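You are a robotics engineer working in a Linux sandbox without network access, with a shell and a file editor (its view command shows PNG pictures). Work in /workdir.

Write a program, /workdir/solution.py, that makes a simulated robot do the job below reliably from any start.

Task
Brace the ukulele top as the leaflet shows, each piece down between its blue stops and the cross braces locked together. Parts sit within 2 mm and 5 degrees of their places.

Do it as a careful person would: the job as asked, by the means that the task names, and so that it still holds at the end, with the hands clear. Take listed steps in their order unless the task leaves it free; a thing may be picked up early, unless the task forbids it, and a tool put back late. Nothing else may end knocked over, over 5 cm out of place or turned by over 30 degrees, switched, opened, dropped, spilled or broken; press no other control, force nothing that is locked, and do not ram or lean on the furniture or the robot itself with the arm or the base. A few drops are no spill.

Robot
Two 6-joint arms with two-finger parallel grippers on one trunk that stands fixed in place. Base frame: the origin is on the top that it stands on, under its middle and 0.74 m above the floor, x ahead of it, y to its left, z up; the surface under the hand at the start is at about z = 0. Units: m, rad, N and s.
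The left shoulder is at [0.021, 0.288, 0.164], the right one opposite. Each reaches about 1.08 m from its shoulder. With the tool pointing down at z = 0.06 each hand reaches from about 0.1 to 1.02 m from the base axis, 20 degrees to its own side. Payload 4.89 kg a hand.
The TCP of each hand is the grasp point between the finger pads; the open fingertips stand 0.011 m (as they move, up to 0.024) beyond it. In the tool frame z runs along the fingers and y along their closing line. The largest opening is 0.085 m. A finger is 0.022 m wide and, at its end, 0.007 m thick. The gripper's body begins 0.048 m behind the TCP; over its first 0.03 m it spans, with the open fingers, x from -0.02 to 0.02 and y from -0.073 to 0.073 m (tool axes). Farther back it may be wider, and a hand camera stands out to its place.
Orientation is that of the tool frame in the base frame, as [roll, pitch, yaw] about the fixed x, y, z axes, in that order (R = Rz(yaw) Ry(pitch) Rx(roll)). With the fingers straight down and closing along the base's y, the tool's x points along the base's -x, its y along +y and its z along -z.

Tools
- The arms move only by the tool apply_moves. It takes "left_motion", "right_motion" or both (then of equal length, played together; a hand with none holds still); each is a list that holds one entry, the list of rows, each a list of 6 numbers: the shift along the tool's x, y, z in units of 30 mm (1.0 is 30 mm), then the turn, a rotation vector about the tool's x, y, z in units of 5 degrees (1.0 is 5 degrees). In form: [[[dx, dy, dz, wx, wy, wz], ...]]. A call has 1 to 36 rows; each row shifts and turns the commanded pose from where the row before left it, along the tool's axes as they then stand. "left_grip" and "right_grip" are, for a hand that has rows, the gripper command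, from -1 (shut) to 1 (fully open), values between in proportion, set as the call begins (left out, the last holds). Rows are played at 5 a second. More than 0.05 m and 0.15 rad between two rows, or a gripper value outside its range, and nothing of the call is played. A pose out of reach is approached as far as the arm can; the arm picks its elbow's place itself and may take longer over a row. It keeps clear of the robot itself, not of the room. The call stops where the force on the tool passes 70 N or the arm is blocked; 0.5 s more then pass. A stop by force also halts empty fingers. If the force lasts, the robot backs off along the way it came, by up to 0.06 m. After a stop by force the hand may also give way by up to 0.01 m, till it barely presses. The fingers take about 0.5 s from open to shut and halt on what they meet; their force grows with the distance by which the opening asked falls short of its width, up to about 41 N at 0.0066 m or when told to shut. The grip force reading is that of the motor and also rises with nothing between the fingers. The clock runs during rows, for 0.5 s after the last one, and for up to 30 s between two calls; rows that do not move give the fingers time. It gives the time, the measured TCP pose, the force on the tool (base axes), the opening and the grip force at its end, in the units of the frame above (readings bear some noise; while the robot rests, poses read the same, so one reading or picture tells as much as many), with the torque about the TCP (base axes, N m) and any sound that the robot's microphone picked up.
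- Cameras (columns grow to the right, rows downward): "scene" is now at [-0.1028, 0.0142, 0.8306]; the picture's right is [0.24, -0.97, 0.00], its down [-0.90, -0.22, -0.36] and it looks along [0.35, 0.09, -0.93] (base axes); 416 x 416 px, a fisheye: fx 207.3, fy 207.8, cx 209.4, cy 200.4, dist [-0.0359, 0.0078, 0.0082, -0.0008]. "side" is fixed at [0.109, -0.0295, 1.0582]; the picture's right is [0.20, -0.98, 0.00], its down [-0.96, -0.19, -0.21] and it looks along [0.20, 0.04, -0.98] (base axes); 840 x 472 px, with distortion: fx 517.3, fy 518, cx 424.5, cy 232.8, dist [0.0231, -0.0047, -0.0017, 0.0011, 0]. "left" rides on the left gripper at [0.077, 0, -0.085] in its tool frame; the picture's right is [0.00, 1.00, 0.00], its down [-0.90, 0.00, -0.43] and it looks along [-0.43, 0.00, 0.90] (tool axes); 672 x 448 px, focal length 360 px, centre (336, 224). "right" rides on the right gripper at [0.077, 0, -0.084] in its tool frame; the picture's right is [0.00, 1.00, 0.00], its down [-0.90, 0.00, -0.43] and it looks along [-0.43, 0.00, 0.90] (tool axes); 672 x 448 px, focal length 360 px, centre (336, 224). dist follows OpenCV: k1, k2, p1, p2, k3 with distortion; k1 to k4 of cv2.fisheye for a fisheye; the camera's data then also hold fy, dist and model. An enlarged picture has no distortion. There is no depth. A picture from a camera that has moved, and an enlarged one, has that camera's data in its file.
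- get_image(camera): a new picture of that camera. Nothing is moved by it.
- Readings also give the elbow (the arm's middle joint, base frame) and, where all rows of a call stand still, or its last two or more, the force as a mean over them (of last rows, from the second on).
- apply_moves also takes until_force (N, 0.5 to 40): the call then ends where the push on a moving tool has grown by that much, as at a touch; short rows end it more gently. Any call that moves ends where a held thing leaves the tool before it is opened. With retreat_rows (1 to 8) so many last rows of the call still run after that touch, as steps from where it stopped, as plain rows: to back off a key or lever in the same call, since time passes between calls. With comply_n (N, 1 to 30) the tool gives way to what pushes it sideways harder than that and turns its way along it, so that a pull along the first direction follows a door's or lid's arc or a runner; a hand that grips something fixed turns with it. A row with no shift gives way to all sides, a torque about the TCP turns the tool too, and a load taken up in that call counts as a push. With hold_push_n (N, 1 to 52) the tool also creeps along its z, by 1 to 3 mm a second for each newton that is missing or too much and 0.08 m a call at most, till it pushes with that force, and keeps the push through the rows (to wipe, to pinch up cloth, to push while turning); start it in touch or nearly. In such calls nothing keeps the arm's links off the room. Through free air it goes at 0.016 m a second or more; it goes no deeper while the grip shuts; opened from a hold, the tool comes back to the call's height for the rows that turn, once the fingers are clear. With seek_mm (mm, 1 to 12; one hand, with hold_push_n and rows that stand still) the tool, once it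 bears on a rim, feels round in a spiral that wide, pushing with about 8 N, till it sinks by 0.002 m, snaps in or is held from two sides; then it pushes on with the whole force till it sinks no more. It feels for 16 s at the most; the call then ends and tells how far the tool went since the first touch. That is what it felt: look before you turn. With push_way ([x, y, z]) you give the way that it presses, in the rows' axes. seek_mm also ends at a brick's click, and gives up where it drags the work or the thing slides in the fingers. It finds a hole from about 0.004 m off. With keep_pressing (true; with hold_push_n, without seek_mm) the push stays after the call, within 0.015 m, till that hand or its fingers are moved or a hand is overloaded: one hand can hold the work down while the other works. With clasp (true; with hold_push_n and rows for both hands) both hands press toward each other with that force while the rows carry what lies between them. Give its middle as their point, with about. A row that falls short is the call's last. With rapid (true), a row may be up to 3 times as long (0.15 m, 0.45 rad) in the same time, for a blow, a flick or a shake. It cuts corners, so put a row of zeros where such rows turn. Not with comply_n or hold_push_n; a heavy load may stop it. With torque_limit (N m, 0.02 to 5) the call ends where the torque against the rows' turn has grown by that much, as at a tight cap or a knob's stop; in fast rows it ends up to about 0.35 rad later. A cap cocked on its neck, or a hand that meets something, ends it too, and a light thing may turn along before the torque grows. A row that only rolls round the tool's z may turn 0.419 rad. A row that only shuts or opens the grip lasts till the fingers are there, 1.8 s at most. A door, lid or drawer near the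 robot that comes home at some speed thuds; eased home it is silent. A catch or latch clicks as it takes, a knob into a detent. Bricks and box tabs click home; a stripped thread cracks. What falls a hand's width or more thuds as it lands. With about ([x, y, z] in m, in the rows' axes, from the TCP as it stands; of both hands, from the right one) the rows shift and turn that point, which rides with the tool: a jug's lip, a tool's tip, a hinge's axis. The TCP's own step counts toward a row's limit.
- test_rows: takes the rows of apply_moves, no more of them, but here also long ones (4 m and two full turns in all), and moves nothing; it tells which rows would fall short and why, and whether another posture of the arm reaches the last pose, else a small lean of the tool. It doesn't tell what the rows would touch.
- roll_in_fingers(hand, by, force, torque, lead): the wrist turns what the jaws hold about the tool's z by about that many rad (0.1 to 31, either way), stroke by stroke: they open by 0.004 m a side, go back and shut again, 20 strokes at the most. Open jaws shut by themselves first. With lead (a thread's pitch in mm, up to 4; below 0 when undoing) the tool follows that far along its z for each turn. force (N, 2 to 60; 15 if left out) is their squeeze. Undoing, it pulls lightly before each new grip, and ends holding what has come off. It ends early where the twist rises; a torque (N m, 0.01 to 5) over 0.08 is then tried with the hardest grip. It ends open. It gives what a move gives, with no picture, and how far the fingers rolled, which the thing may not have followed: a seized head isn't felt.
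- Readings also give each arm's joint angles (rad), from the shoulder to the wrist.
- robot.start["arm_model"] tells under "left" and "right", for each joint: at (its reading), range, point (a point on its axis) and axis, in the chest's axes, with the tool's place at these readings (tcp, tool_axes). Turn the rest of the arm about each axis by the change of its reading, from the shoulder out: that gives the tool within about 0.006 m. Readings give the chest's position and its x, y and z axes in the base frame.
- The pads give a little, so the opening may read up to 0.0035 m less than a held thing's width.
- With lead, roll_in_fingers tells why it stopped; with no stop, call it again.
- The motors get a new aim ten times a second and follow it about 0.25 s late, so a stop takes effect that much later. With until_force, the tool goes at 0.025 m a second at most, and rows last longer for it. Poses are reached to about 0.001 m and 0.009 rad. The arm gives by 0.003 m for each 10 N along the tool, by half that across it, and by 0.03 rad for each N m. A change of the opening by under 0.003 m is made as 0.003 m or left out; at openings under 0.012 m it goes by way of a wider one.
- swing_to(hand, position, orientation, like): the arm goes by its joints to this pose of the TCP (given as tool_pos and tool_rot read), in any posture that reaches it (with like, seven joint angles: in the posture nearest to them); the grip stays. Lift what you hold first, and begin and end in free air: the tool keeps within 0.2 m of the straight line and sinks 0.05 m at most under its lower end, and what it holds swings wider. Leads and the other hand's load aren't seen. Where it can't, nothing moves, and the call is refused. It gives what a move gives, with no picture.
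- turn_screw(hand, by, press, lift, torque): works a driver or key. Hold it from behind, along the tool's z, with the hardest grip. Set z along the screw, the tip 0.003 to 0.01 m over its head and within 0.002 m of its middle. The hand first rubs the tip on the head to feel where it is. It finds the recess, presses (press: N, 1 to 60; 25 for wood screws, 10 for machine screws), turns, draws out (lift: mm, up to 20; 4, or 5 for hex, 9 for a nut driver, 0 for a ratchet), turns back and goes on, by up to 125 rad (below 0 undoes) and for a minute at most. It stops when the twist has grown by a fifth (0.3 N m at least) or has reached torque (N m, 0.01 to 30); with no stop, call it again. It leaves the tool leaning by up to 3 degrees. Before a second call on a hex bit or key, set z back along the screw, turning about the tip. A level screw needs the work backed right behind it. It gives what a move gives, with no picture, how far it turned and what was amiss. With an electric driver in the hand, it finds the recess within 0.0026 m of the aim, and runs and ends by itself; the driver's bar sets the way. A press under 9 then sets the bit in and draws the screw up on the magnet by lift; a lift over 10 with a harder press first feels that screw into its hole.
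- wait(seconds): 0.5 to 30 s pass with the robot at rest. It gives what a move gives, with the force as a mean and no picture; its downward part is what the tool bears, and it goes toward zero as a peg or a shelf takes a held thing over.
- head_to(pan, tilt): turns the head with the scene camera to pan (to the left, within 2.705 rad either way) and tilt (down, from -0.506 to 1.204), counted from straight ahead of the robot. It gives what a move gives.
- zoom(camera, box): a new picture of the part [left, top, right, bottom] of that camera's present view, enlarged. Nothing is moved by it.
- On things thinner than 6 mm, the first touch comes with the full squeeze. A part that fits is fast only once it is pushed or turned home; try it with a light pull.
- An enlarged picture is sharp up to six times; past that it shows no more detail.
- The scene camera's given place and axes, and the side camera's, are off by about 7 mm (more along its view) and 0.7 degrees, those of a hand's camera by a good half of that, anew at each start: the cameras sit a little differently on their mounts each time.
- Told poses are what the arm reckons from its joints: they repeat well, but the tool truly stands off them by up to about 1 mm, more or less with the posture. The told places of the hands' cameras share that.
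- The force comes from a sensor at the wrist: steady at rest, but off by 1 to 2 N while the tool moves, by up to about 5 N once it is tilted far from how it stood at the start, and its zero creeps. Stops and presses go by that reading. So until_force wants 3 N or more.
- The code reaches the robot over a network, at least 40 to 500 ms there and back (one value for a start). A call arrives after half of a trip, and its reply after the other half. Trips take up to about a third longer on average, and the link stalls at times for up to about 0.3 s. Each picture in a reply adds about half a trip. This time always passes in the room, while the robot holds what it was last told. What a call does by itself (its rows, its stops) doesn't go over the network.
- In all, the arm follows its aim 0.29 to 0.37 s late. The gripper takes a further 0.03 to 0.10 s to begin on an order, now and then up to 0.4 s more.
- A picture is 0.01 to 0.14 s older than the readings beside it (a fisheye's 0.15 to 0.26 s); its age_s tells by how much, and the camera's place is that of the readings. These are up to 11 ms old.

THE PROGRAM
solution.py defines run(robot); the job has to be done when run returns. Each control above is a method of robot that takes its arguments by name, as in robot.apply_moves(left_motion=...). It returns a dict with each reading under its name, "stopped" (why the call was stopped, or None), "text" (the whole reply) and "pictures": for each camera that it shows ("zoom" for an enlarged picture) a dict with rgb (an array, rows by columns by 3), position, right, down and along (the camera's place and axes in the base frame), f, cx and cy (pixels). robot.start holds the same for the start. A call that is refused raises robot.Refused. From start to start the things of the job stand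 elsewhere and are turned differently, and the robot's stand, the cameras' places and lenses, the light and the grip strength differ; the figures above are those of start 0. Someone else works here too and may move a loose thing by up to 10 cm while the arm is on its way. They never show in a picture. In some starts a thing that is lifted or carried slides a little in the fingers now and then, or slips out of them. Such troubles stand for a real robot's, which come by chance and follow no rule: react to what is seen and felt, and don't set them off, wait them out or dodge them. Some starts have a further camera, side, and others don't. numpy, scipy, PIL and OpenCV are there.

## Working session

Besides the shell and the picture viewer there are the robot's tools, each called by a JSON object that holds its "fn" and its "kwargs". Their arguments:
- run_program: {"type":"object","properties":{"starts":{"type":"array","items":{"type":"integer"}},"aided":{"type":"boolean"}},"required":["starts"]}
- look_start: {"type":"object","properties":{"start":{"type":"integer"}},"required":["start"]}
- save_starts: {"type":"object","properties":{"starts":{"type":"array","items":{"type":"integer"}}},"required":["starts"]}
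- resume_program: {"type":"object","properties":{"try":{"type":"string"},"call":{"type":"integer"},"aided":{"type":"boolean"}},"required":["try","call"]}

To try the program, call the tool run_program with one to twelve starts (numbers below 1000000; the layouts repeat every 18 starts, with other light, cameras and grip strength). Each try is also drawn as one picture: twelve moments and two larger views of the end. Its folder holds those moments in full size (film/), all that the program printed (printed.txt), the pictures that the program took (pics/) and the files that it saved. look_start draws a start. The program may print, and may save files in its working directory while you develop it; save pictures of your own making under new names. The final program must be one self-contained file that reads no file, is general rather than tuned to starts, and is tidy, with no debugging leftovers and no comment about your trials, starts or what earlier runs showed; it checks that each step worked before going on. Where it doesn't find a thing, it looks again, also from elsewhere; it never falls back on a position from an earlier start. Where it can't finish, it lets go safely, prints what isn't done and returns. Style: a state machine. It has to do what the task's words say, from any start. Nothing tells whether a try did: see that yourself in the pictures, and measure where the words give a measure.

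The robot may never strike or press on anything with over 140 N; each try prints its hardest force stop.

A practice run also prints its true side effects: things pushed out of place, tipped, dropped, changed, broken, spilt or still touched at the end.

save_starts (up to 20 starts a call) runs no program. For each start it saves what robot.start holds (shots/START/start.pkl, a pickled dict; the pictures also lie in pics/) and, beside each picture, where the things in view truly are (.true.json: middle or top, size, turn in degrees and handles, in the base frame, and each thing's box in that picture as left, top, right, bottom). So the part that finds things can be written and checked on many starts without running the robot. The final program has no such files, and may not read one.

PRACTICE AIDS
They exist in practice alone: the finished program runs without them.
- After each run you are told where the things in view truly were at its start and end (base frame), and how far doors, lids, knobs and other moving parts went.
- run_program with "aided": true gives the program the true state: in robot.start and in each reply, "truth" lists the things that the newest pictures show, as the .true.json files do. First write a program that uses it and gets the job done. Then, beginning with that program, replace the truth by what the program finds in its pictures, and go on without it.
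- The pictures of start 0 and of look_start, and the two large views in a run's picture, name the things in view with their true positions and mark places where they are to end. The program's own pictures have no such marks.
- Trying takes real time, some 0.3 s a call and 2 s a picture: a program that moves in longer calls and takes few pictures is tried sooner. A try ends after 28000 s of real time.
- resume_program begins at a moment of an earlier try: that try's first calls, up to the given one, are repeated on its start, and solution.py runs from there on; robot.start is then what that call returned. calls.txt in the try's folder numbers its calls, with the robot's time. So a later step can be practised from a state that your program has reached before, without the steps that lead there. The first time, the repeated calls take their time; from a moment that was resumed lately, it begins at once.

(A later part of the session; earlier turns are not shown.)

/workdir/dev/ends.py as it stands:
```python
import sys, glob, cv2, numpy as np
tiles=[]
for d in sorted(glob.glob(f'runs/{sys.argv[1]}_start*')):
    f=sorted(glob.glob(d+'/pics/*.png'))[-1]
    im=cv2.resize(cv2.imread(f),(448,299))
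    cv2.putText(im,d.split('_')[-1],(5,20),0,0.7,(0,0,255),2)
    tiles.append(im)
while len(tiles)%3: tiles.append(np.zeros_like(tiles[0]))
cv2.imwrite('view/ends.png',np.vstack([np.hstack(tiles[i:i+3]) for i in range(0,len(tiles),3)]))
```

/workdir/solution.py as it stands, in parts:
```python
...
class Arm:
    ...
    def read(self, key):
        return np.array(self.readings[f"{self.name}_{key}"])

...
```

View /workdir/view/ends.png

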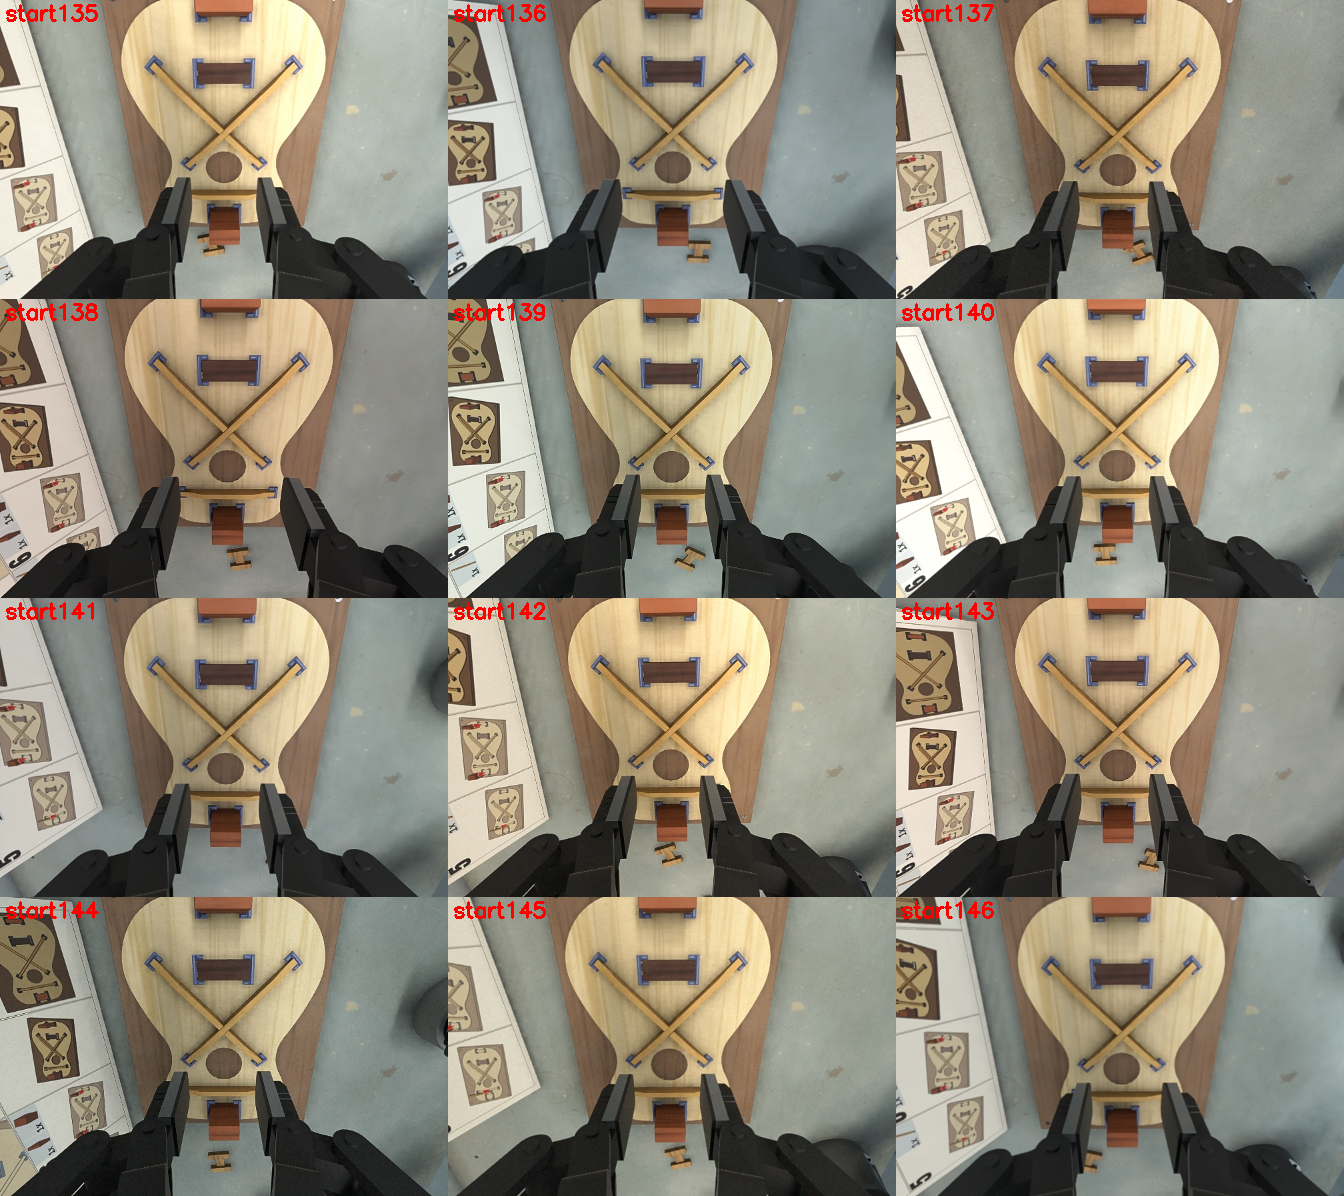

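{"fn": "run_program", "kwargs": {"starts": [147,148,149,150,151,152,153,154,155,156,157,158]}}

```text
start 147: the program ran to its end; ended at 570 s after 256 calls; force stops 0; side effects: none; picture: runs/033_start147/film.png
truly, at the start (base frame, m): lower cross brace middle [0.39, -0.148, 0.008], turned -6.0 degrees; upper cross brace middle [0.334, -0.24, 0.008], turned -159.0 degrees; straight brace middle [0.485, -0.249, 0.008], turned -86.0 degrees; bridge plate middle [0.373, 0.319, 0.012], turned -78.0 degrees; ukulele neck block middle [0.304, 0.305, 0.026], turned -58.0 degrees; ukulele end block middle [0.458, 0.312, 0.029], turned -102.0 degrees; leaflet middle [0.665, 0.026, 0.133], turned -94.0 degrees; wing nut middle [0.418, -0.34, 0.009], turned -54.0 degrees; wing nut middle [0.368, -0.34, 0.009], turned -66.0 degrees; wing nut middle [0.318, -0.34, 0.009], turned -78.0 degrees; bridge plate rest middle [0.373, 0.319, 0.005], turned -78.0 degrees; wing nut middle [0.268, -0.34, 0.009], turned -90.0 degrees
truly, at the end (base frame, m): lower cross brace middle [0.384, 0.05, 0.028], turned -45.0 degrees; upper cross brace middle [0.352, 0.05, 0.029], turned -135.0 degrees; straight brace middle [0.368, 0.168, 0.028], turned 0.0 degrees; bridge plate middle [0.368, -0.008, 0.023], turned 0.0 degrees; ukulele neck block middle [0.368, 0.21, 0.047], turned 0.0 degrees; ukulele end block middle [0.368, -0.076, 0.05], turned 180.0 degrees; truss rod middle [0.465, -0.57, 0.017], turned -90.0 degrees; drilled fretboard middle [0.528, -0.57, 0.015], turned -90.0 degrees; fretboard rest middle [0.503, -0.57, 0.006], turned -90.0 degrees; wing nut middle [0.418, -0.34, 0.009], turned -54.0 degrees; leaflet middle [0.447, 0.77,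 0.133], turned -90.0 degrees; wing nut middle [0.368, -0.34, 0.009], turned -66.0 degrees; scrap tray middle [0.253, 0.52, 0.015], turned -90.0 degrees; bridge plate rest middle [0.373, 0.319, 0.005], turned -78.0 degrees; wing nut middle [0.318, -0.34, 0.009], turned -78.0 degrees; wing nut middle [0.268, -0.34, 0.009], turned -90.0 degrees
The top is braced.

start 148: the program ran to its end; ended at 581 s after 261 calls; force stops 0; side effects: none; picture: runs/033_start148/film.png
truly, at the start (base frame, m): lower cross brace middle [0.396, -0.147, 0.008], turned 10.0 degrees; upper cross brace middle [0.287, -0.204, 0.008], turned 1.0 degrees; straight brace middle [0.607, -0.201, 0.008], turned -16.0 degrees; bridge plate middle [0.314, 0.307, 0.012], turned -103.0 degrees; ukulele neck block middle [0.226, 0.319, 0.026], turned 18.0 degrees; ukulele end block middle [0.51, 0.319, 0.029], turned -105.0 degrees; leaflet middle [0.672, 0.169, 0.133], turned -96.0 degrees; wing nut middle [0.418, -0.34, 0.009], turned -54.0 degrees; wing nut middle [0.368, -0.34, 0.009], turned -66.0 degrees; bridge plate rest middle [0.314, 0.307, 0.005], turned -103.0 degrees; wing nut middle [0.318, -0.34, 0.009], turned -78.0 degrees; drilled fretboard middle [0.528, -0.57, 0.015], turned -90.0 degrees; truss rod middle [0.465, -0.57, 0.017], turned -90.0 degrees; fretboard rest middle [0.503, -0.57, 0.006], turned -90.0 degrees; wing nut middle [0.268, -0.34, 0.009], turned -90.0 degrees
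truly, at the end (base frame, m): lower cross brace middle [0.384, 0.05, 0.029], turned -45.0 degrees; upper cross brace middle [0.351, 0.049, 0.029], turned -135.0 degrees; straight brace middle [0.368, 0.168, 0.028], turned 0.0 degrees; bridge plate middle [0.368, -0.008, 0.023], turned -180.0 degrees; ukulele neck block middle [0.368, 0.21, 0.047], turned 0.0 degrees; ukulele end block middle [0.368, -0.076, 0.05], turned -180.0 degrees; truss rod middle [0.465, -0.57, 0.017], turned -90.0 degrees; drilled fretboard middle [0.528, -0.57, 0.015], turned -90.0 degrees; fretboard rest middle [0.503, -0.57, 0.006], turned -90.0 degrees; leaflet middle [0.447, 0.77, 0.133], turned -90.0 degrees; wing nut middle [0.418, -0.34, 0.009], turned -54.0 degrees; wing nut middle [0.368, -0.34, 0.009], turned -66.0 degrees; scrap tray middle [0.253, 0.52, 0.015], turned -90.0 degrees; wing nut middle [0.318, -0.34, 0.009], turned -78.0 degrees; bridge plate rest middle [0.314, 0.307, 0.005], turned -103.0 degrees; wing nut middle [0.268, -0.34, 0.009], turned -90.0 degrees
The top is braced.

start 149: the program ran to its end; ended at 622 s after 255 calls; force stops 0; side effects: none; picture: runs/033_start149/film.png
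truly, at the start (base frame, m): lower cross brace middle [0.315, -0.138, 0.008], turned 3.0 degrees; upper cross brace middle [0.377, -0.242, 0.008], turned -24.0 degrees; straight brace middle [0.538, -0.175, 0.008], turned 57.0 degrees; bridge plate middle [0.389, 0.313, 0.012], turned -74.0 degrees; ukulele neck block middle [0.116, 0.153, 0.026], turned 120.0 degrees; ukulele end block middle [0.441, 0.333, 0.029], turned -87.0 degrees; leaflet middle [0.667, 0.125, 0.133], turned -95.0 degrees; bridge plate rest middle [0.389, 0.313, 0.005], turned -74.0 degrees; wing nut middle [0.418, -0.34, 0.009], turned -54.0 degrees; drilled fretboard middle [0.528, -0.57, 0.015], turned -90.0 degrees; wing nut middle [0.368, -0.34, 0.009], turned -66.0 degrees; fretboard rest middle [0.503, -0.57, 0.006], turned -90.0 degrees; truss rod middle [0.465, -0.57, 0.017], turned -90.0 degrees
truly, at the end (base frame, m): lower cross brace middle [0.384, 0.05, 0.029], turned -45.0 degrees; upper cross brace middle [0.351, 0.05, 0.029], turned -135.0 degrees; straight brace middle [0.367, 0.168, 0.028], turned 0.0 degrees; bridge plate middle [0.368, -0.008, 0.023], turned 0.0 degrees; ukulele neck block middle [0.367, 0.21, 0.047], turned -180.0 degrees; ukulele end block middle [0.368, -0.075, 0.05], turned 180.0 degrees; truss rod middle [0.465, -0.57, 0.017], turned -90.0 degrees; drilled fretboard middle [0.528, -0.57, 0.015], turned -90.0 degrees; fretboard rest middle [0.503, -0.57, 0.006], turned -90.0 degrees; leaflet middle [0.446, 0.77, 0.133], turned -90.0 degrees; wing nut middle [0.418, -0.34, 0.009], turned -54.0 degrees; wing nut middle [0.368, -0.34, 0.009], turned -66.0 degrees; scrap tray middle [0.253, 0.52, 0.015], turned -90.0 degrees; bridge plate rest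 middle [0.389, 0.313, 0.005], turned -74.0 degrees; wing nut middle [0.318, -0.34, 0.009], turned -78.0 degrees; wing nut middle [0.268, -0.34, 0.009], turned -90.0 degrees
The top is braced.

start 150: the program ran to its end; ended at 704 s after 305 calls; force stops 0; side effects: none; picture: runs/033_start150/film.png
truly, at the start (base frame, m): lower cross brace middle [0.306, -0.157, 0.008], turned -6.0 degrees; upper cross brace middle [0.395, -0.22, 0.008], turned -16.0 degrees; straight brace middle [0.534, -0.115, 0.008], turned -91.0 degrees; bridge plate middle [0.366, 0.324, 0.012], turned -96.0 degrees; ukulele neck block middle [0.502, 0.29, 0.026], turned 167.0 degrees; ukulele end block middle [0.419, 0.328, 0.029], turned -83.0 degrees; leaflet middle [0.686, 0.084, 0.133], turned -91.0 degrees; bridge plate rest middle [0.366, 0.324, 0.005], turned -96.0 degrees; wing nut middle [0.418, -0.34, 0.009], turned -54.0 degrees; wing nut middle [0.368, -0.34, 0.009], turned -66.0 degrees; wing nut middle [0.318, -0.34, 0.009], turned -78.0 degrees; wing nut middle [0.268, -0.34, 0.009], turned -90.0 degrees
truly, at the end (base frame, m): lower cross brace middle [0.384, 0.05, 0.029], turned -45.0 degrees; upper cross brace middle [0.351, 0.049, 0.029], turned -135.0 degrees; straight brace middle [0.368, 0.168, 0.028], turned 0.0 degrees; bridge plate middle [0.368, -0.008, 0.023], turned -180.0 degrees; ukulele neck block middle [0.368, 0.21, 0.047], turned 180.0 degrees; ukulele end block middle [0.368, -0.076, 0.05], turned 180.0 degrees; truss rod middle [0.465, -0.57, 0.017], turned -90.0 degrees; drilled fretboard middle [0.528, -0.57, 0.015], turned -90.0 degrees; fretboard rest middle [0.503, -0.57, 0.006], turned -90.0 degrees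; leaflet middle [0.447, 0.77, 0.133], turned -90.0 degrees; wing nut middle [0.418, -0.34, 0.009], turned -54.0 degrees; wing nut middle [0.368, -0.34, 0.009], turned -66.0 degrees; scrap tray middle [0.253, 0.52, 0.015], turned -90.0 degrees; bridge plate rest middle [0.366, 0.324, 0.005], turned -96.0 degrees; wing nut middle [0.318, -0.34, 0.009], turned -78.0 degrees; wing nut middle [0.268, -0.34, 0.009], turned -90.0 degrees
straight brace, pick: the fingers met something
neck block, seat: it does not sit right in the fingers
The top is braced.

start 151: the program ran to its end; ended at 561 s after 256 calls; force stops 0; side effects: none; picture: runs/033_start151/film.png
truly, at the start (base frame, m): lower cross brace middle [0.357, -0.187, 0.008], turned -7.0 degrees; upper cross brace middle [0.348, -0.252, 0.008], turned -2.0 degrees; straight brace middle [0.6, -0.268, 0.008], turned 120.0 degrees; bridge plate middle [0.313, 0.297, 0.012], turned -68.0 degrees; ukulele neck block middle [0.247, 0.249, 0.026], turned -58.0 degrees; ukulele end block middle [0.424, 0.253, 0.029], turned -97.0 degrees; leaflet middle [0.66, 0.028, 0.133], turned -96.0 degrees; wing nut middle [0.418, -0.39, 0.009], turned -54.0 degrees; wing nut middle [0.368, -0.39, 0.009], turned -66.0 degrees; bridge plate rest middle [0.313, 0.297, 0.005], turned -68.0 degrees; wing nut middle [0.318, -0.39, 0.009], turned -78.0 degrees; wing nut middle [0.268, -0.39, 0.009], turned -90.0 degrees
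truly, at the end (base frame, m): lower cross brace middle [0.384, 0.0, 0.029], turned -45.0 degrees; upper cross brace middle [0.351, 0.0, 0.029], turned -135.0 degrees; straight brace middle [0.368, 0.118, 0.028], turned -180.0 degrees; bridge plate middle [0.368, -0.058, 0.023], turned 0.0 degrees; ukulele neck block middle [0.368, 0.16, 0.047], turned 0.0 degrees; ukulele end block middle [0.368, -0.126, 0.05], turned 180.0 degrees; leaflet middle [0.447, 0.72, 0.133], turned -90.0 degrees; truss rod middle [0.465, -0.62, 0.017], turned -90.0 degrees; wing nut middle [0.418, -0.39, 0.009], turned -54.0 degrees; drilled fretboard middle [0.528, -0.62, 0.015], turned -90.0 degrees; wing nut middle [0.368, -0.39, 0.009], turned -66.0 degrees; fretboard rest middle [0.503, -0.62, 0.006], turned -90.0 degrees; wing nut middle [0.318, -0.39, 0.009], turned -78.0 degrees; scrap tray middle [0.253, 0.47, 0.015], turned -90.0 degrees; wing nut middle [0.268, -0.39, 0.009], turned -90.0 degrees; crank thumb nut middle [0.146, 0.66, 0.106], turned -90.0 degrees
The top is braced.

start 152: the program ran to its end; ended at 755 s after 333 calls; force stops 0; side effects: none; picture: runs/033_start152/film.png
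truly, at the start (base frame, m): lower cross brace middle [0.336, -0.205, 0.008], turned 10.0 degrees; upper cross brace middle [0.381, -0.306, 0.008], turned -18.0 degrees; straight brace middle [0.535, -0.133, 0.008], turned -87.0 degrees; bridge plate middle [0.371, 0.251, 0.012], turned -80.0 degrees; ukulele neck block middle [0.212, 0.248, 0.026], turned 115.0 degrees; ukulele end block middle [0.507, 0.272, 0.029], turned -71.0 degrees; leaflet middle [0.677, 0.091, 0.133], turned -86.0 degrees; bridge plate rest middle [0.371, 0.251, 0.005], turned -80.0 degrees; wing nut middle [0.418, -0.39, 0.009], turned -54.0 degrees; wing nut middle [0.368, -0.39, 0.009], turned -66.0 degrees; wing nut middle [0.318, -0.39, 0.009], turned -78.0 degrees
truly, at the end (base frame, m): lower cross brace middle [0.385, 0.0, 0.028], turned -45.0 degrees; upper cross brace middle [0.352, -0.001, 0.029], turned -135.0 degrees; straight brace middle [0.368, 0.118, 0.028], turned 0.0 degrees; bridge plate middle [0.368, -0.058, 0.023], turned 0.0 degrees; ukulele neck block middle [0.368, 0.16, 0.047], turned 180.0 degrees; ukulele end block middle [0.368, -0.126, 0.05], turned 0.0 degrees; leaflet middle [0.447, 0.72, 0.133], turned -90.0 degrees; truss rod middle [0.465, -0.62, 0.017], turned -90.0 degrees; wing nut middle [0.418, -0.39, 0.009], turned -54.0 degrees; drilled fretboard middle [0.528, -0.62, 0.015], turned -90.0 degrees; wing nut middle [0.368, -0.39, 0.009], turned -66.0 degrees; fretboard rest middle [0.503, -0.62, 0.006], turned -90.0 degrees; wing nut middle [0.318, -0.39, 0.009], turned -78.0 degrees; scrap tray middle [0.253, 0.47, 0.015], turned -90.0 degrees; wing nut middle [0.268, -0.39, 0.009], turned -90.0 degrees; bridge plate rest middle [0.371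, 0.251, 0.005], turned -80.0 degrees
bridge plate, seat: stopped in row 6 (left hand): the held thing left the tool; the commanded pose is now the measured one
upper cross brace, seat: stopped in row 8 (right hand): the held thing left the tool; the commanded pose is now the measured one
straight brace, pick: the fingers did not shut on it
The top is braced.

start 153: the program ran to its end; ended at 840 s after 373 calls; force stops 0; side effects: none; picture: runs/033_start153/film.png
truly, at the start (base frame, m): lower cross brace middle [0.425, -0.139, 0.008], turned 6.0 degrees; upper cross brace middle [0.375, -0.215, 0.008], turned -17.0 degrees; straight brace middle [0.628, -0.187, 0.008], turned 28.0 degrees; bridge plate middle [0.391, 0.297, 0.012], turned -75.0 degrees; ukulele neck block middle [0.29, 0.307, 0.026], turned 161.0 degrees; ukulele end block middle [0.461, 0.344, 0.029], turned -87.0 degrees; leaflet middle [0.698, 0.107, 0.133], turned -91.0 degrees; wing nut middle [0.418, -0.34, 0.009], turned -54.0 degrees; wing nut middle [0.368, -0.34, 0.009], turned -66.0 degrees; bridge plate rest middle [0.391, 0.297, 0.005], turned -75.0 degrees; wing nut middle [0.318, -0.34, 0.009], turned -78.0 degrees; wing nut middle [0.268, -0.34, 0.009], turned -90.0 degrees
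truly, at the end (base frame, m): lower cross brace middle [0.385, 0.049, 0.029], turned -45.0 degrees; upper cross brace middle [0.352, 0.049, 0.029], turned -135.0 degrees; straight brace middle [0.368, 0.168, 0.028], turned 0.0 degrees; bridge plate middle [0.368, -0.008, 0.023], turned 0.0 degrees; ukulele neck block middle [0.368, 0.21, 0.047], turned 180.0 degrees; ukulele end block middle [0.368, -0.076, 0.05], turned -180.0 degrees; truss rod middle [0.465, -0.57, 0.017], turned -90.0 degrees; drilled fretboard middle [0.528, -0.57, 0.015], turned -90.0 degrees; fretboard rest middle [0.503, -0.57, 0.006], turned -90.0 degrees; leaflet middle [0.447, 0.77, 0.133], turned -90.0 degrees; wing nut middle [0.418, -0.34, 0.009], turned -54.0 degrees; wing nut middle [0.368, -0.34, 0.009], turned -66.0 degrees; scrap tray middle [0.253, 0.52, 0.015], turned -90.0 degrees; wing nut middle [0.318, -0.34, 0.009], turned -78.0 degrees; bridge plate rest middle [0.391, 0.297, 0.005], turned -75.0 degrees; leaflet middle [0.692, -0.73, 0.133], turned -90.0 degrees
bridge plate, seat: stopped in row 24 (left hand): the held thing left the tool; the commanded pose is now the measured one
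bridge plate, seat: stopped in row 10 (right hand): the held thing left the tool; the commanded pose is now the measured one
bridge plate, pick: it does not sit right in the fingers
bridge plate, seat: stopped in row 20 (right hand): the held thing left the tool; the commanded pose is now the measured one
neck block, seat: stopped in row 6 (left hand): the held thing left the tool; the commanded pose is now the measured one
The top is braced.

start 154: the program ran to its end; ended at 684 s after 275 calls; force stops 0; side effects: none; picture: runs/033_start154/film.png
truly, at the start (base frame, m): lower cross brace middle [0.32, -0.108, 0.008], turned -2.0 degrees; upper cross brace middle [0.327, -0.193, 0.008], turned -29.0 degrees; straight brace middle [0.532, -0.156, 0.008], turned 14.0 degrees; bridge plate middle [0.27, 0.36, 0.012], turned -92.0 degrees; ukulele neck block middle [0.334, 0.472, 0.026], turned -15.0 degrees; ukulele end block middle [0.364, 0.362, 0.029], turned -89.0 degrees; crank thumb nut middle [0.096, 0.76, 0.106], turned -90.0 degrees; leaflet middle [0.397, 0.82, 0.133], turned -90.0 degrees; bender crank middle [0.066, 0.76, 0.104], turned 180.0 degrees; strap thumb nut middle [0.096, 0.702, 0.069], turned -90.0 degrees; strap thumb nut middle [0.096, 0.818, 0.069], turned -90.0 degrees; top strap middle [0.096, 0.76, 0.058], turned -90.0 degrees; new roller middle [0.096, 0.76, 0.058], turned -90.0 degrees; guide roller middle [0.064, 0.73, 0.04], turned -90.0 degrees; guide roller middle [0.064, 0.79, 0.04], turned -90.0 degrees; wing nut middle [0.368, -0.29, 0.009], turned -54.0 degrees
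truly, at the end (base frame, m): lower cross brace middle [0.335, 0.1, 0.029], turned -45.0 degrees; upper cross brace middle [0.302, 0.099, 0.029], turned -135.0 degrees; straight brace middle [0.318, 0.218, 0.028], turned 0.0 degrees; bridge plate middle [0.318, 0.042, 0.023], turned -180.0 degrees; ukulele neck block middle [0.318, 0.26, 0.047], turned 0.0 degrees; ukulele end block middle [0.318, -0.026, 0.05], turned 179.0 degrees; truss rod middle [0.415, -0.52, 0.017], turned -90.0 degrees; drilled fretboard middle [0.478, -0.52, 0.015], turned -90.0 degrees; fretboard rest middle [0.453, -0.52, 0.006], turned -90.0 degrees; leaflet middle [0.642, -0.68, 0.133], turned -90.0 degrees; wing nut middle [0.368, -0.29, 0.009], turned -54.0 degrees; bridge plate rest middle [0.27, 0.36, 0.005], turned -92.0 degrees; leaflet middle [0.397, 0.82, 0.133], turned -90.0 degrees; wing nut middle [0.318, -0.29, 0.009], turned -66.0 degrees; scrap tray middle [0.203, 0.57, 0.015], turned -90.0 degrees; wing nut middle [0.268, -0.29, 0.009], turned -78.0 degrees
bridge plate, pick: the fingers did not shut on it
The top is braced.

start 155: the program ran to its end; ended at 709 s after 343 calls; force stops 0; side effects: none; picture: runs/033_start155/film.png
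truly, at the start (base frame, m): lower cross brace middle [0.404, -0.127, 0.008], turned -3.0 degrees; upper cross brace middle [0.357, -0.214, 0.008], turned 11.0 degrees; straight brace middle [0.526, -0.211, 0.008], turned 136.0 degrees; bridge plate middle [0.33, 0.309, 0.012], turned -61.0 degrees; ukulele neck block middle [0.519, 0.31, 0.026], turned -82.0 degrees; ukulele end block middle [0.451, 0.319, 0.029], turned -84.0 degrees; leaflet middle [0.692, 0.07, 0.133], turned -90.0 degrees; wing nut middle [0.418, -0.34, 0.009], turned -54.0 degrees; bridge plate rest middle [0.33, 0.309, 0.005], turned -61.0 degrees; wing nut middle [0.368, -0.34, 0.009], turned -66.0 degrees; wing nut middle [0.318, -0.34, 0.009], turned -78.0 degrees; wing nut middle [0.268, -0.34, 0.009], turned -90.0 degrees; drilled fretboard middle [0.528, -0.57, 0.015], turned -90.0 degrees
truly, at the end (base frame, m): lower cross brace middle [0.384, 0.05, 0.029], turned -45.0 degrees; upper cross brace middle [0.352, 0.05, 0.029], turned -135.0 degrees; straight brace middle [0.368, 0.168, 0.028], turned 180.0 degrees; bridge plate middle [0.368, -0.008, 0.023], turned 0.0 degrees; ukulele neck block middle [0.368, 0.21, 0.047], turned 0.0 degrees; ukulele end block middle [0.368, -0.076, 0.05], turned 0.0 degrees; truss rod middle [0.465, -0.57, 0.017], turned -90.0 degrees; drilled fretboard middle [0.528, -0.57, 0.015], turned -90.0 degrees; fretboard rest middle [0.503, -0.57, 0.006], turned -90.0 degrees; leaflet middle [0.447, 0.77, 0.133], turned -90.0 degrees; wing nut middle [0.418, -0.34, 0.009], turned -54.0 degrees; wing nut middle [0.368, -0.34, 0.009], turned -66.0 degrees; scrap tray middle [0.253, 0.52, 0.015], turned -90.0 degrees; wing nut middle [0.318, -0.34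, 0.009], turned -78.0 degrees; bridge plate rest middle [0.33, 0.309, 0.005], turned -61.0 degrees; wing nut middle [0.268, -0.34, 0.009], turned -90.0 degrees
upper cross brace, seat: it does not go down between its stops
upper cross brace, set_aside: stopped in row 20 (left hand): the held thing left the tool; the commanded pose is now the measured one
The top is braced.

start 156: the program ran to its end; ended at 520 s after 233 calls; force stops 0; side effects: none; picture: runs/033_start156/film.png
truly, at the start (base frame, m): lower cross brace middle [0.347, -0.143, 0.008], turned -180.0 degrees; upper cross brace middle [0.273, -0.198, 0.008], turned 1.0 degrees; straight brace middle [0.587, -0.241, 0.008], turned 56.0 degrees; bridge plate middle [0.343, 0.333, 0.012], turned -79.0 degrees; ukulele neck block middle [0.35, 0.425, 0.026], turned -47.0 degrees; ukulele end block middle [0.469, 0.291, 0.029], turned -70.0 degrees; leaflet middle [0.663, 0.115, 0.133], turned -87.0 degrees; bridge plate rest middle [0.343, 0.333, 0.005], turned -79.0 degrees; wing nut middle [0.418, -0.34, 0.009], turned -54.0 degrees; wing nut middle [0.368, -0.34, 0.009], turned -66.0 degrees; wing nut middle [0.318, -0.34, 0.009], turned -78.0 degrees; scrap tray middle [0.253, 0.52, 0.015], turned -90.0 degrees; wing nut middle [0.268, -0.34, 0.009], turned -90.0 degrees
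truly, at the end (base frame, m): lower cross brace middle [0.385, 0.05, 0.029], turned -45.0 degrees; upper cross brace middle [0.351, 0.049, 0.029], turned -135.0 degrees; straight brace middle [0.368, 0.168, 0.028], turned 0.0 degrees; bridge plate middle [0.368, -0.008, 0.023], turned 180.0 degrees; ukulele neck block middle [0.368, 0.21, 0.047], turned 0.0 degrees; ukulele end block middle [0.368, -0.076, 0.05], turned 0.0 degrees; truss rod middle [0.465, -0.57, 0.017], turned -90.0 degrees; drilled fretboard middle [0.528, -0.57, 0.015], turned -90.0 degrees; fretboard rest middle [0.503, -0.57, 0.006], turned -90.0 degrees; leaflet middle [0.447, 0.77, 0.133], turned -90.0 degrees; wing nut middle [0.418, -0.34, 0.009], turned -54.0 degrees; wing nut middle [0.368, -0.34, 0.009], turned -66.0 degrees; scrap tray middle [0.253, 0.52, 0.015], turned -90.0 degrees; bridge plate rest middle [0.343, 0.333, 0.005], turned -79.0 degrees; wing nut middle [0.318, -0.34, 0.009], turned -78.0 degrees; wing nut middle [0.268, -0.34, 0.009], turned -90.0 degrees
The top is braced.

start 157: the program ran to its end; ended at 593 s after 260 calls; force stops 0; side effects: none; picture: runs/033_start157/film.png
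truly, at the start (base frame, m): lower cross brace middle [0.36, -0.138, 0.008], turned -5.0 degrees; upper cross brace middle [0.326, -0.223, 0.008], turned 15.0 degrees; straight brace middle [0.529, -0.246, 0.008], turned 145.0 degrees; bridge plate middle [0.333, 0.333, 0.012], turned -122.0 degrees; ukulele neck block middle [0.497, 0.319, 0.026], turned 141.0 degrees; ukulele end block middle [0.438, 0.329, 0.029], turned -96.0 degrees; leaflet middle [0.661, 0.1, 0.133], turned -94.0 degrees; wing nut middle [0.418, -0.34, 0.009], turned -54.0 degrees; wing nut middle [0.368, -0.34, 0.009], turned -66.0 degrees; bridge plate rest middle [0.333, 0.333, 0.005], turned -122.0 degrees; wing nut middle [0.318, -0.34, 0.009], turned -78.0 degrees; wing nut middle [0.268, -0.34, 0.009], turned -90.0 degrees
truly, at the end (base frame, m): lower cross brace middle [0.385, 0.049, 0.029], turned -45.0 degrees; upper cross brace middle [0.352, 0.05, 0.029], turned -135.0 degrees; straight brace middle [0.368, 0.168, 0.028], turned 180.0 degrees; bridge plate middle [0.368, -0.008, 0.023], turned 180.0 degrees; ukulele neck block middle [0.368, 0.21, 0.047], turned 180.0 degrees; ukulele end block middle [0.368, -0.076, 0.05], turned -180.0 degrees; truss rod middle [0.465, -0.57, 0.017], turned -90.0 degrees; drilled fretboard middle [0.528, -0.57, 0.015], turned -90.0 degrees; fretboard rest middle [0.503, -0.57, 0.006], turned -90.0 degrees; wing nut middle [0.418, -0.34, 0.009], turned -54.0 degrees; leaflet middle [0.447, 0.77, 0.133], turned -90.0 degrees; wing nut middle [0.368, -0.34, 0.009], turned -66.0 degrees; scrap tray middle [0.253, 0.52, 0.015], turned -90.0 degrees; wing nut middle [0.318, -0.34, 0.009], turned -78.0 degrees; bridge plate rest middle [0.333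, 0.333, 0.005], turned -122.0 degrees; wing nut middle [0.268, -0.34, 0.009], turned -90.0 degrees
straight brace, pick: the fingers did not shut on it
The top is braced.

start 158: the program ran to its end; ended at 554 s after 228 calls; force stops 0; side effects: none; picture: runs/033_start158/film.png
truly, at the start (base frame, m): lower cross brace middle [0.339, -0.13, 0.008], turned -4.0 degrees; upper cross brace middle [0.265, -0.208, 0.008], turned 0.0 degrees; straight brace middle [0.559, -0.208, 0.008], turned -91.0 degrees; bridge plate middle [0.39, 0.325, 0.012], turned -87.0 degrees; ukulele neck block middle [0.289, 0.296, 0.026], turned -135.0 degrees; ukulele end block middle [0.48, 0.304, 0.029], turned -59.0 degrees; leaflet middle [0.679, 0.161, 0.133], turned -85.0 degrees; wing nut middle [0.418, -0.34, 0.009], turned -54.0 degrees; wing nut middle [0.368, -0.34, 0.009], turned -66.0 degrees; bridge plate rest middle [0.39, 0.325, 0.005], turned -87.0 degrees; drilled fretboard middle [0.528, -0.57, 0.015], turned -90.0 degrees; wing nut middle [0.318, -0.34, 0.009], turned -78.0 degrees; fretboard rest middle [0.503, -0.57, 0.006], turned -90.0 degrees; truss rod middle [0.465, -0.57, 0.017], turned -90.0 degrees; wing nut middle [0.268, -0.34, 0.009], turned -90.0 degrees
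truly, at the end (base frame, m): lower cross brace middle [0.384, 0.05, 0.029], turned -45.0 degrees; upper cross brace middle [0.352, 0.05, 0.029], turned -135.0 degrees; straight brace middle [0.368, 0.168, 0.028], turned 180.0 degrees; bridge plate middle [0.368, -0.008, 0.023], turned 180.0 degrees; ukulele neck block middle [0.368, 0.21, 0.047], turned -180.0 degrees; ukulele end block middle [0.368, -0.076, 0.05], turned 0.0 degrees; truss rod middle [0.465, -0.57, 0.017], turned -90.0 degrees; drilled fretboard middle [0.528, -0.57, 0.015], turned -90.0 degrees; fretboard rest middle [0.503, -0.57, 0.006], turned -90.0 degrees; leaflet middle [0.447, 0.77, 0.133], turned -90.0 degrees; wing nut middle [0.418, -0.34, 0.009], turned -54.0 degrees; wing nut middle [0.368, -0.34, 0.009], turned -66.0 degrees; bridge plate rest middle [0.39, 0.325, 0.005], turned -87.0 degrees; scrap tray middle [0.253, 0.52, 0.015], turned -90.0 degrees; wing nut middle [0.318, -0.34, 0.009], turned -78.0 degrees; wing nut middle [0.268, -0.34, 0.009], turned -90.0 degrees
The top is braced.
```

```bash
cd /workdir; python3 dev/ends.py 033; grep -l "left the tool" runs/03[23]_start*/printed.txt; grep -c "left the tool" runs/03[23]_start*/printed.txt | awk -F: '{s+=$2} END{print s}'; cp solution.py dev/final_tested.py; python3 -c "import ast;ast.parse(open('solution.py').read());print('ok')"
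```

```text
runs/032_start137/printed.txt
runs/032_start140/printed.txt
runs/033_start152/printed.txt
runs/033_start153/printed.txt
runs/033_start155/printed.txt
12
ok
```

View /workdir/view/ends.png

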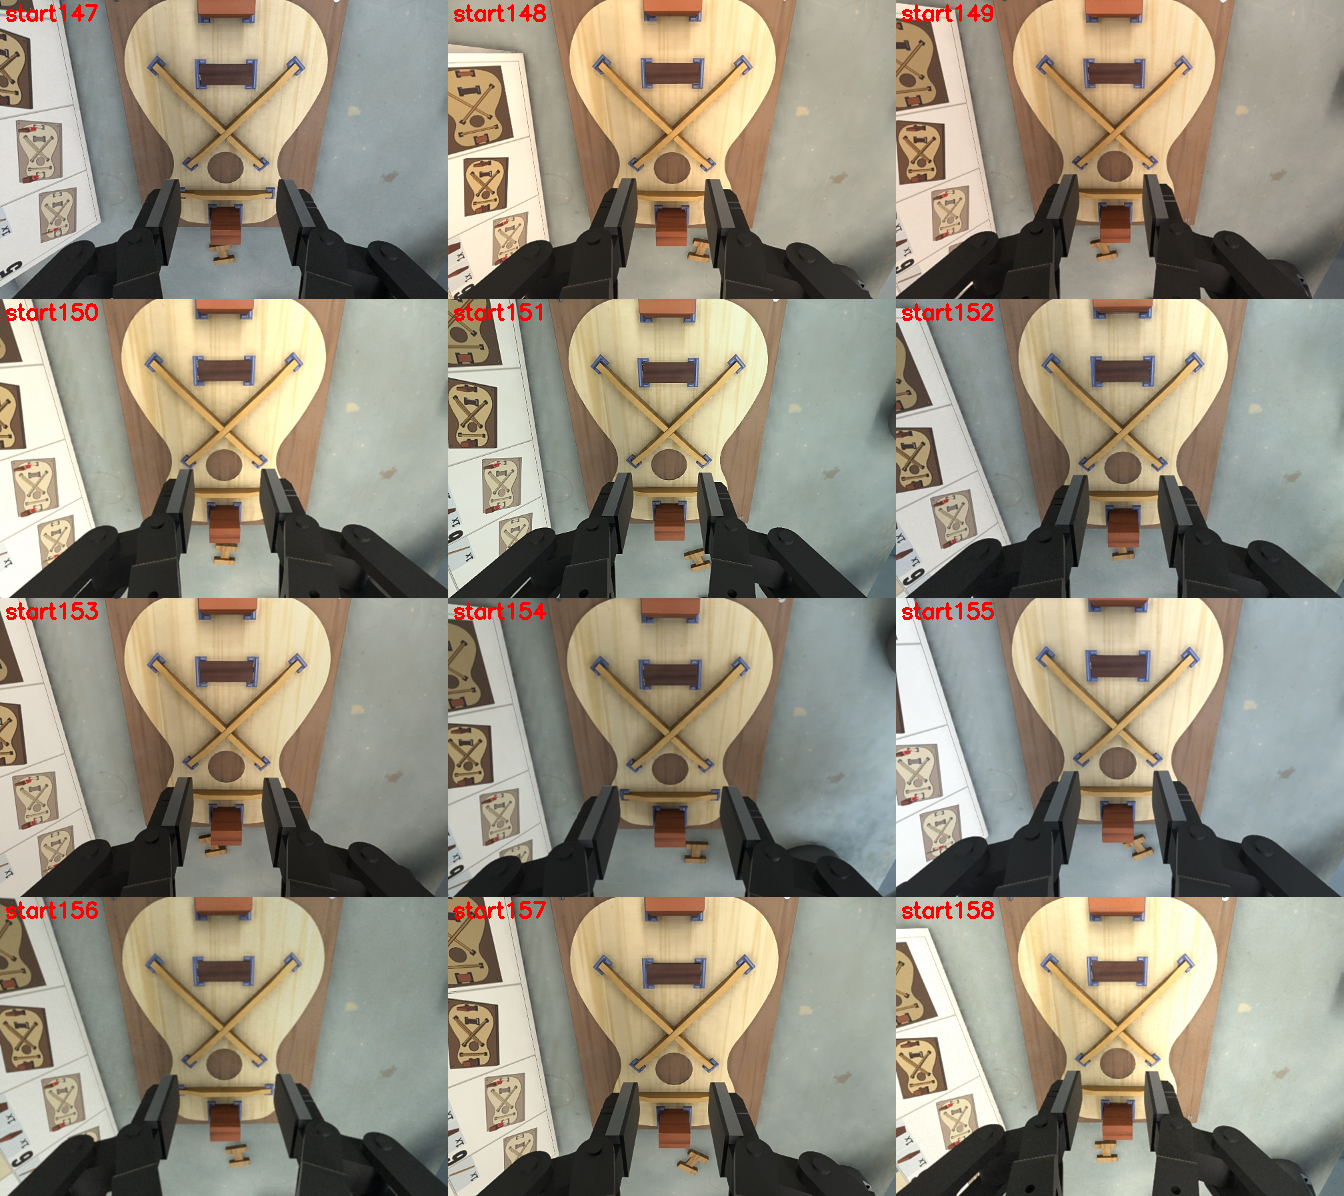

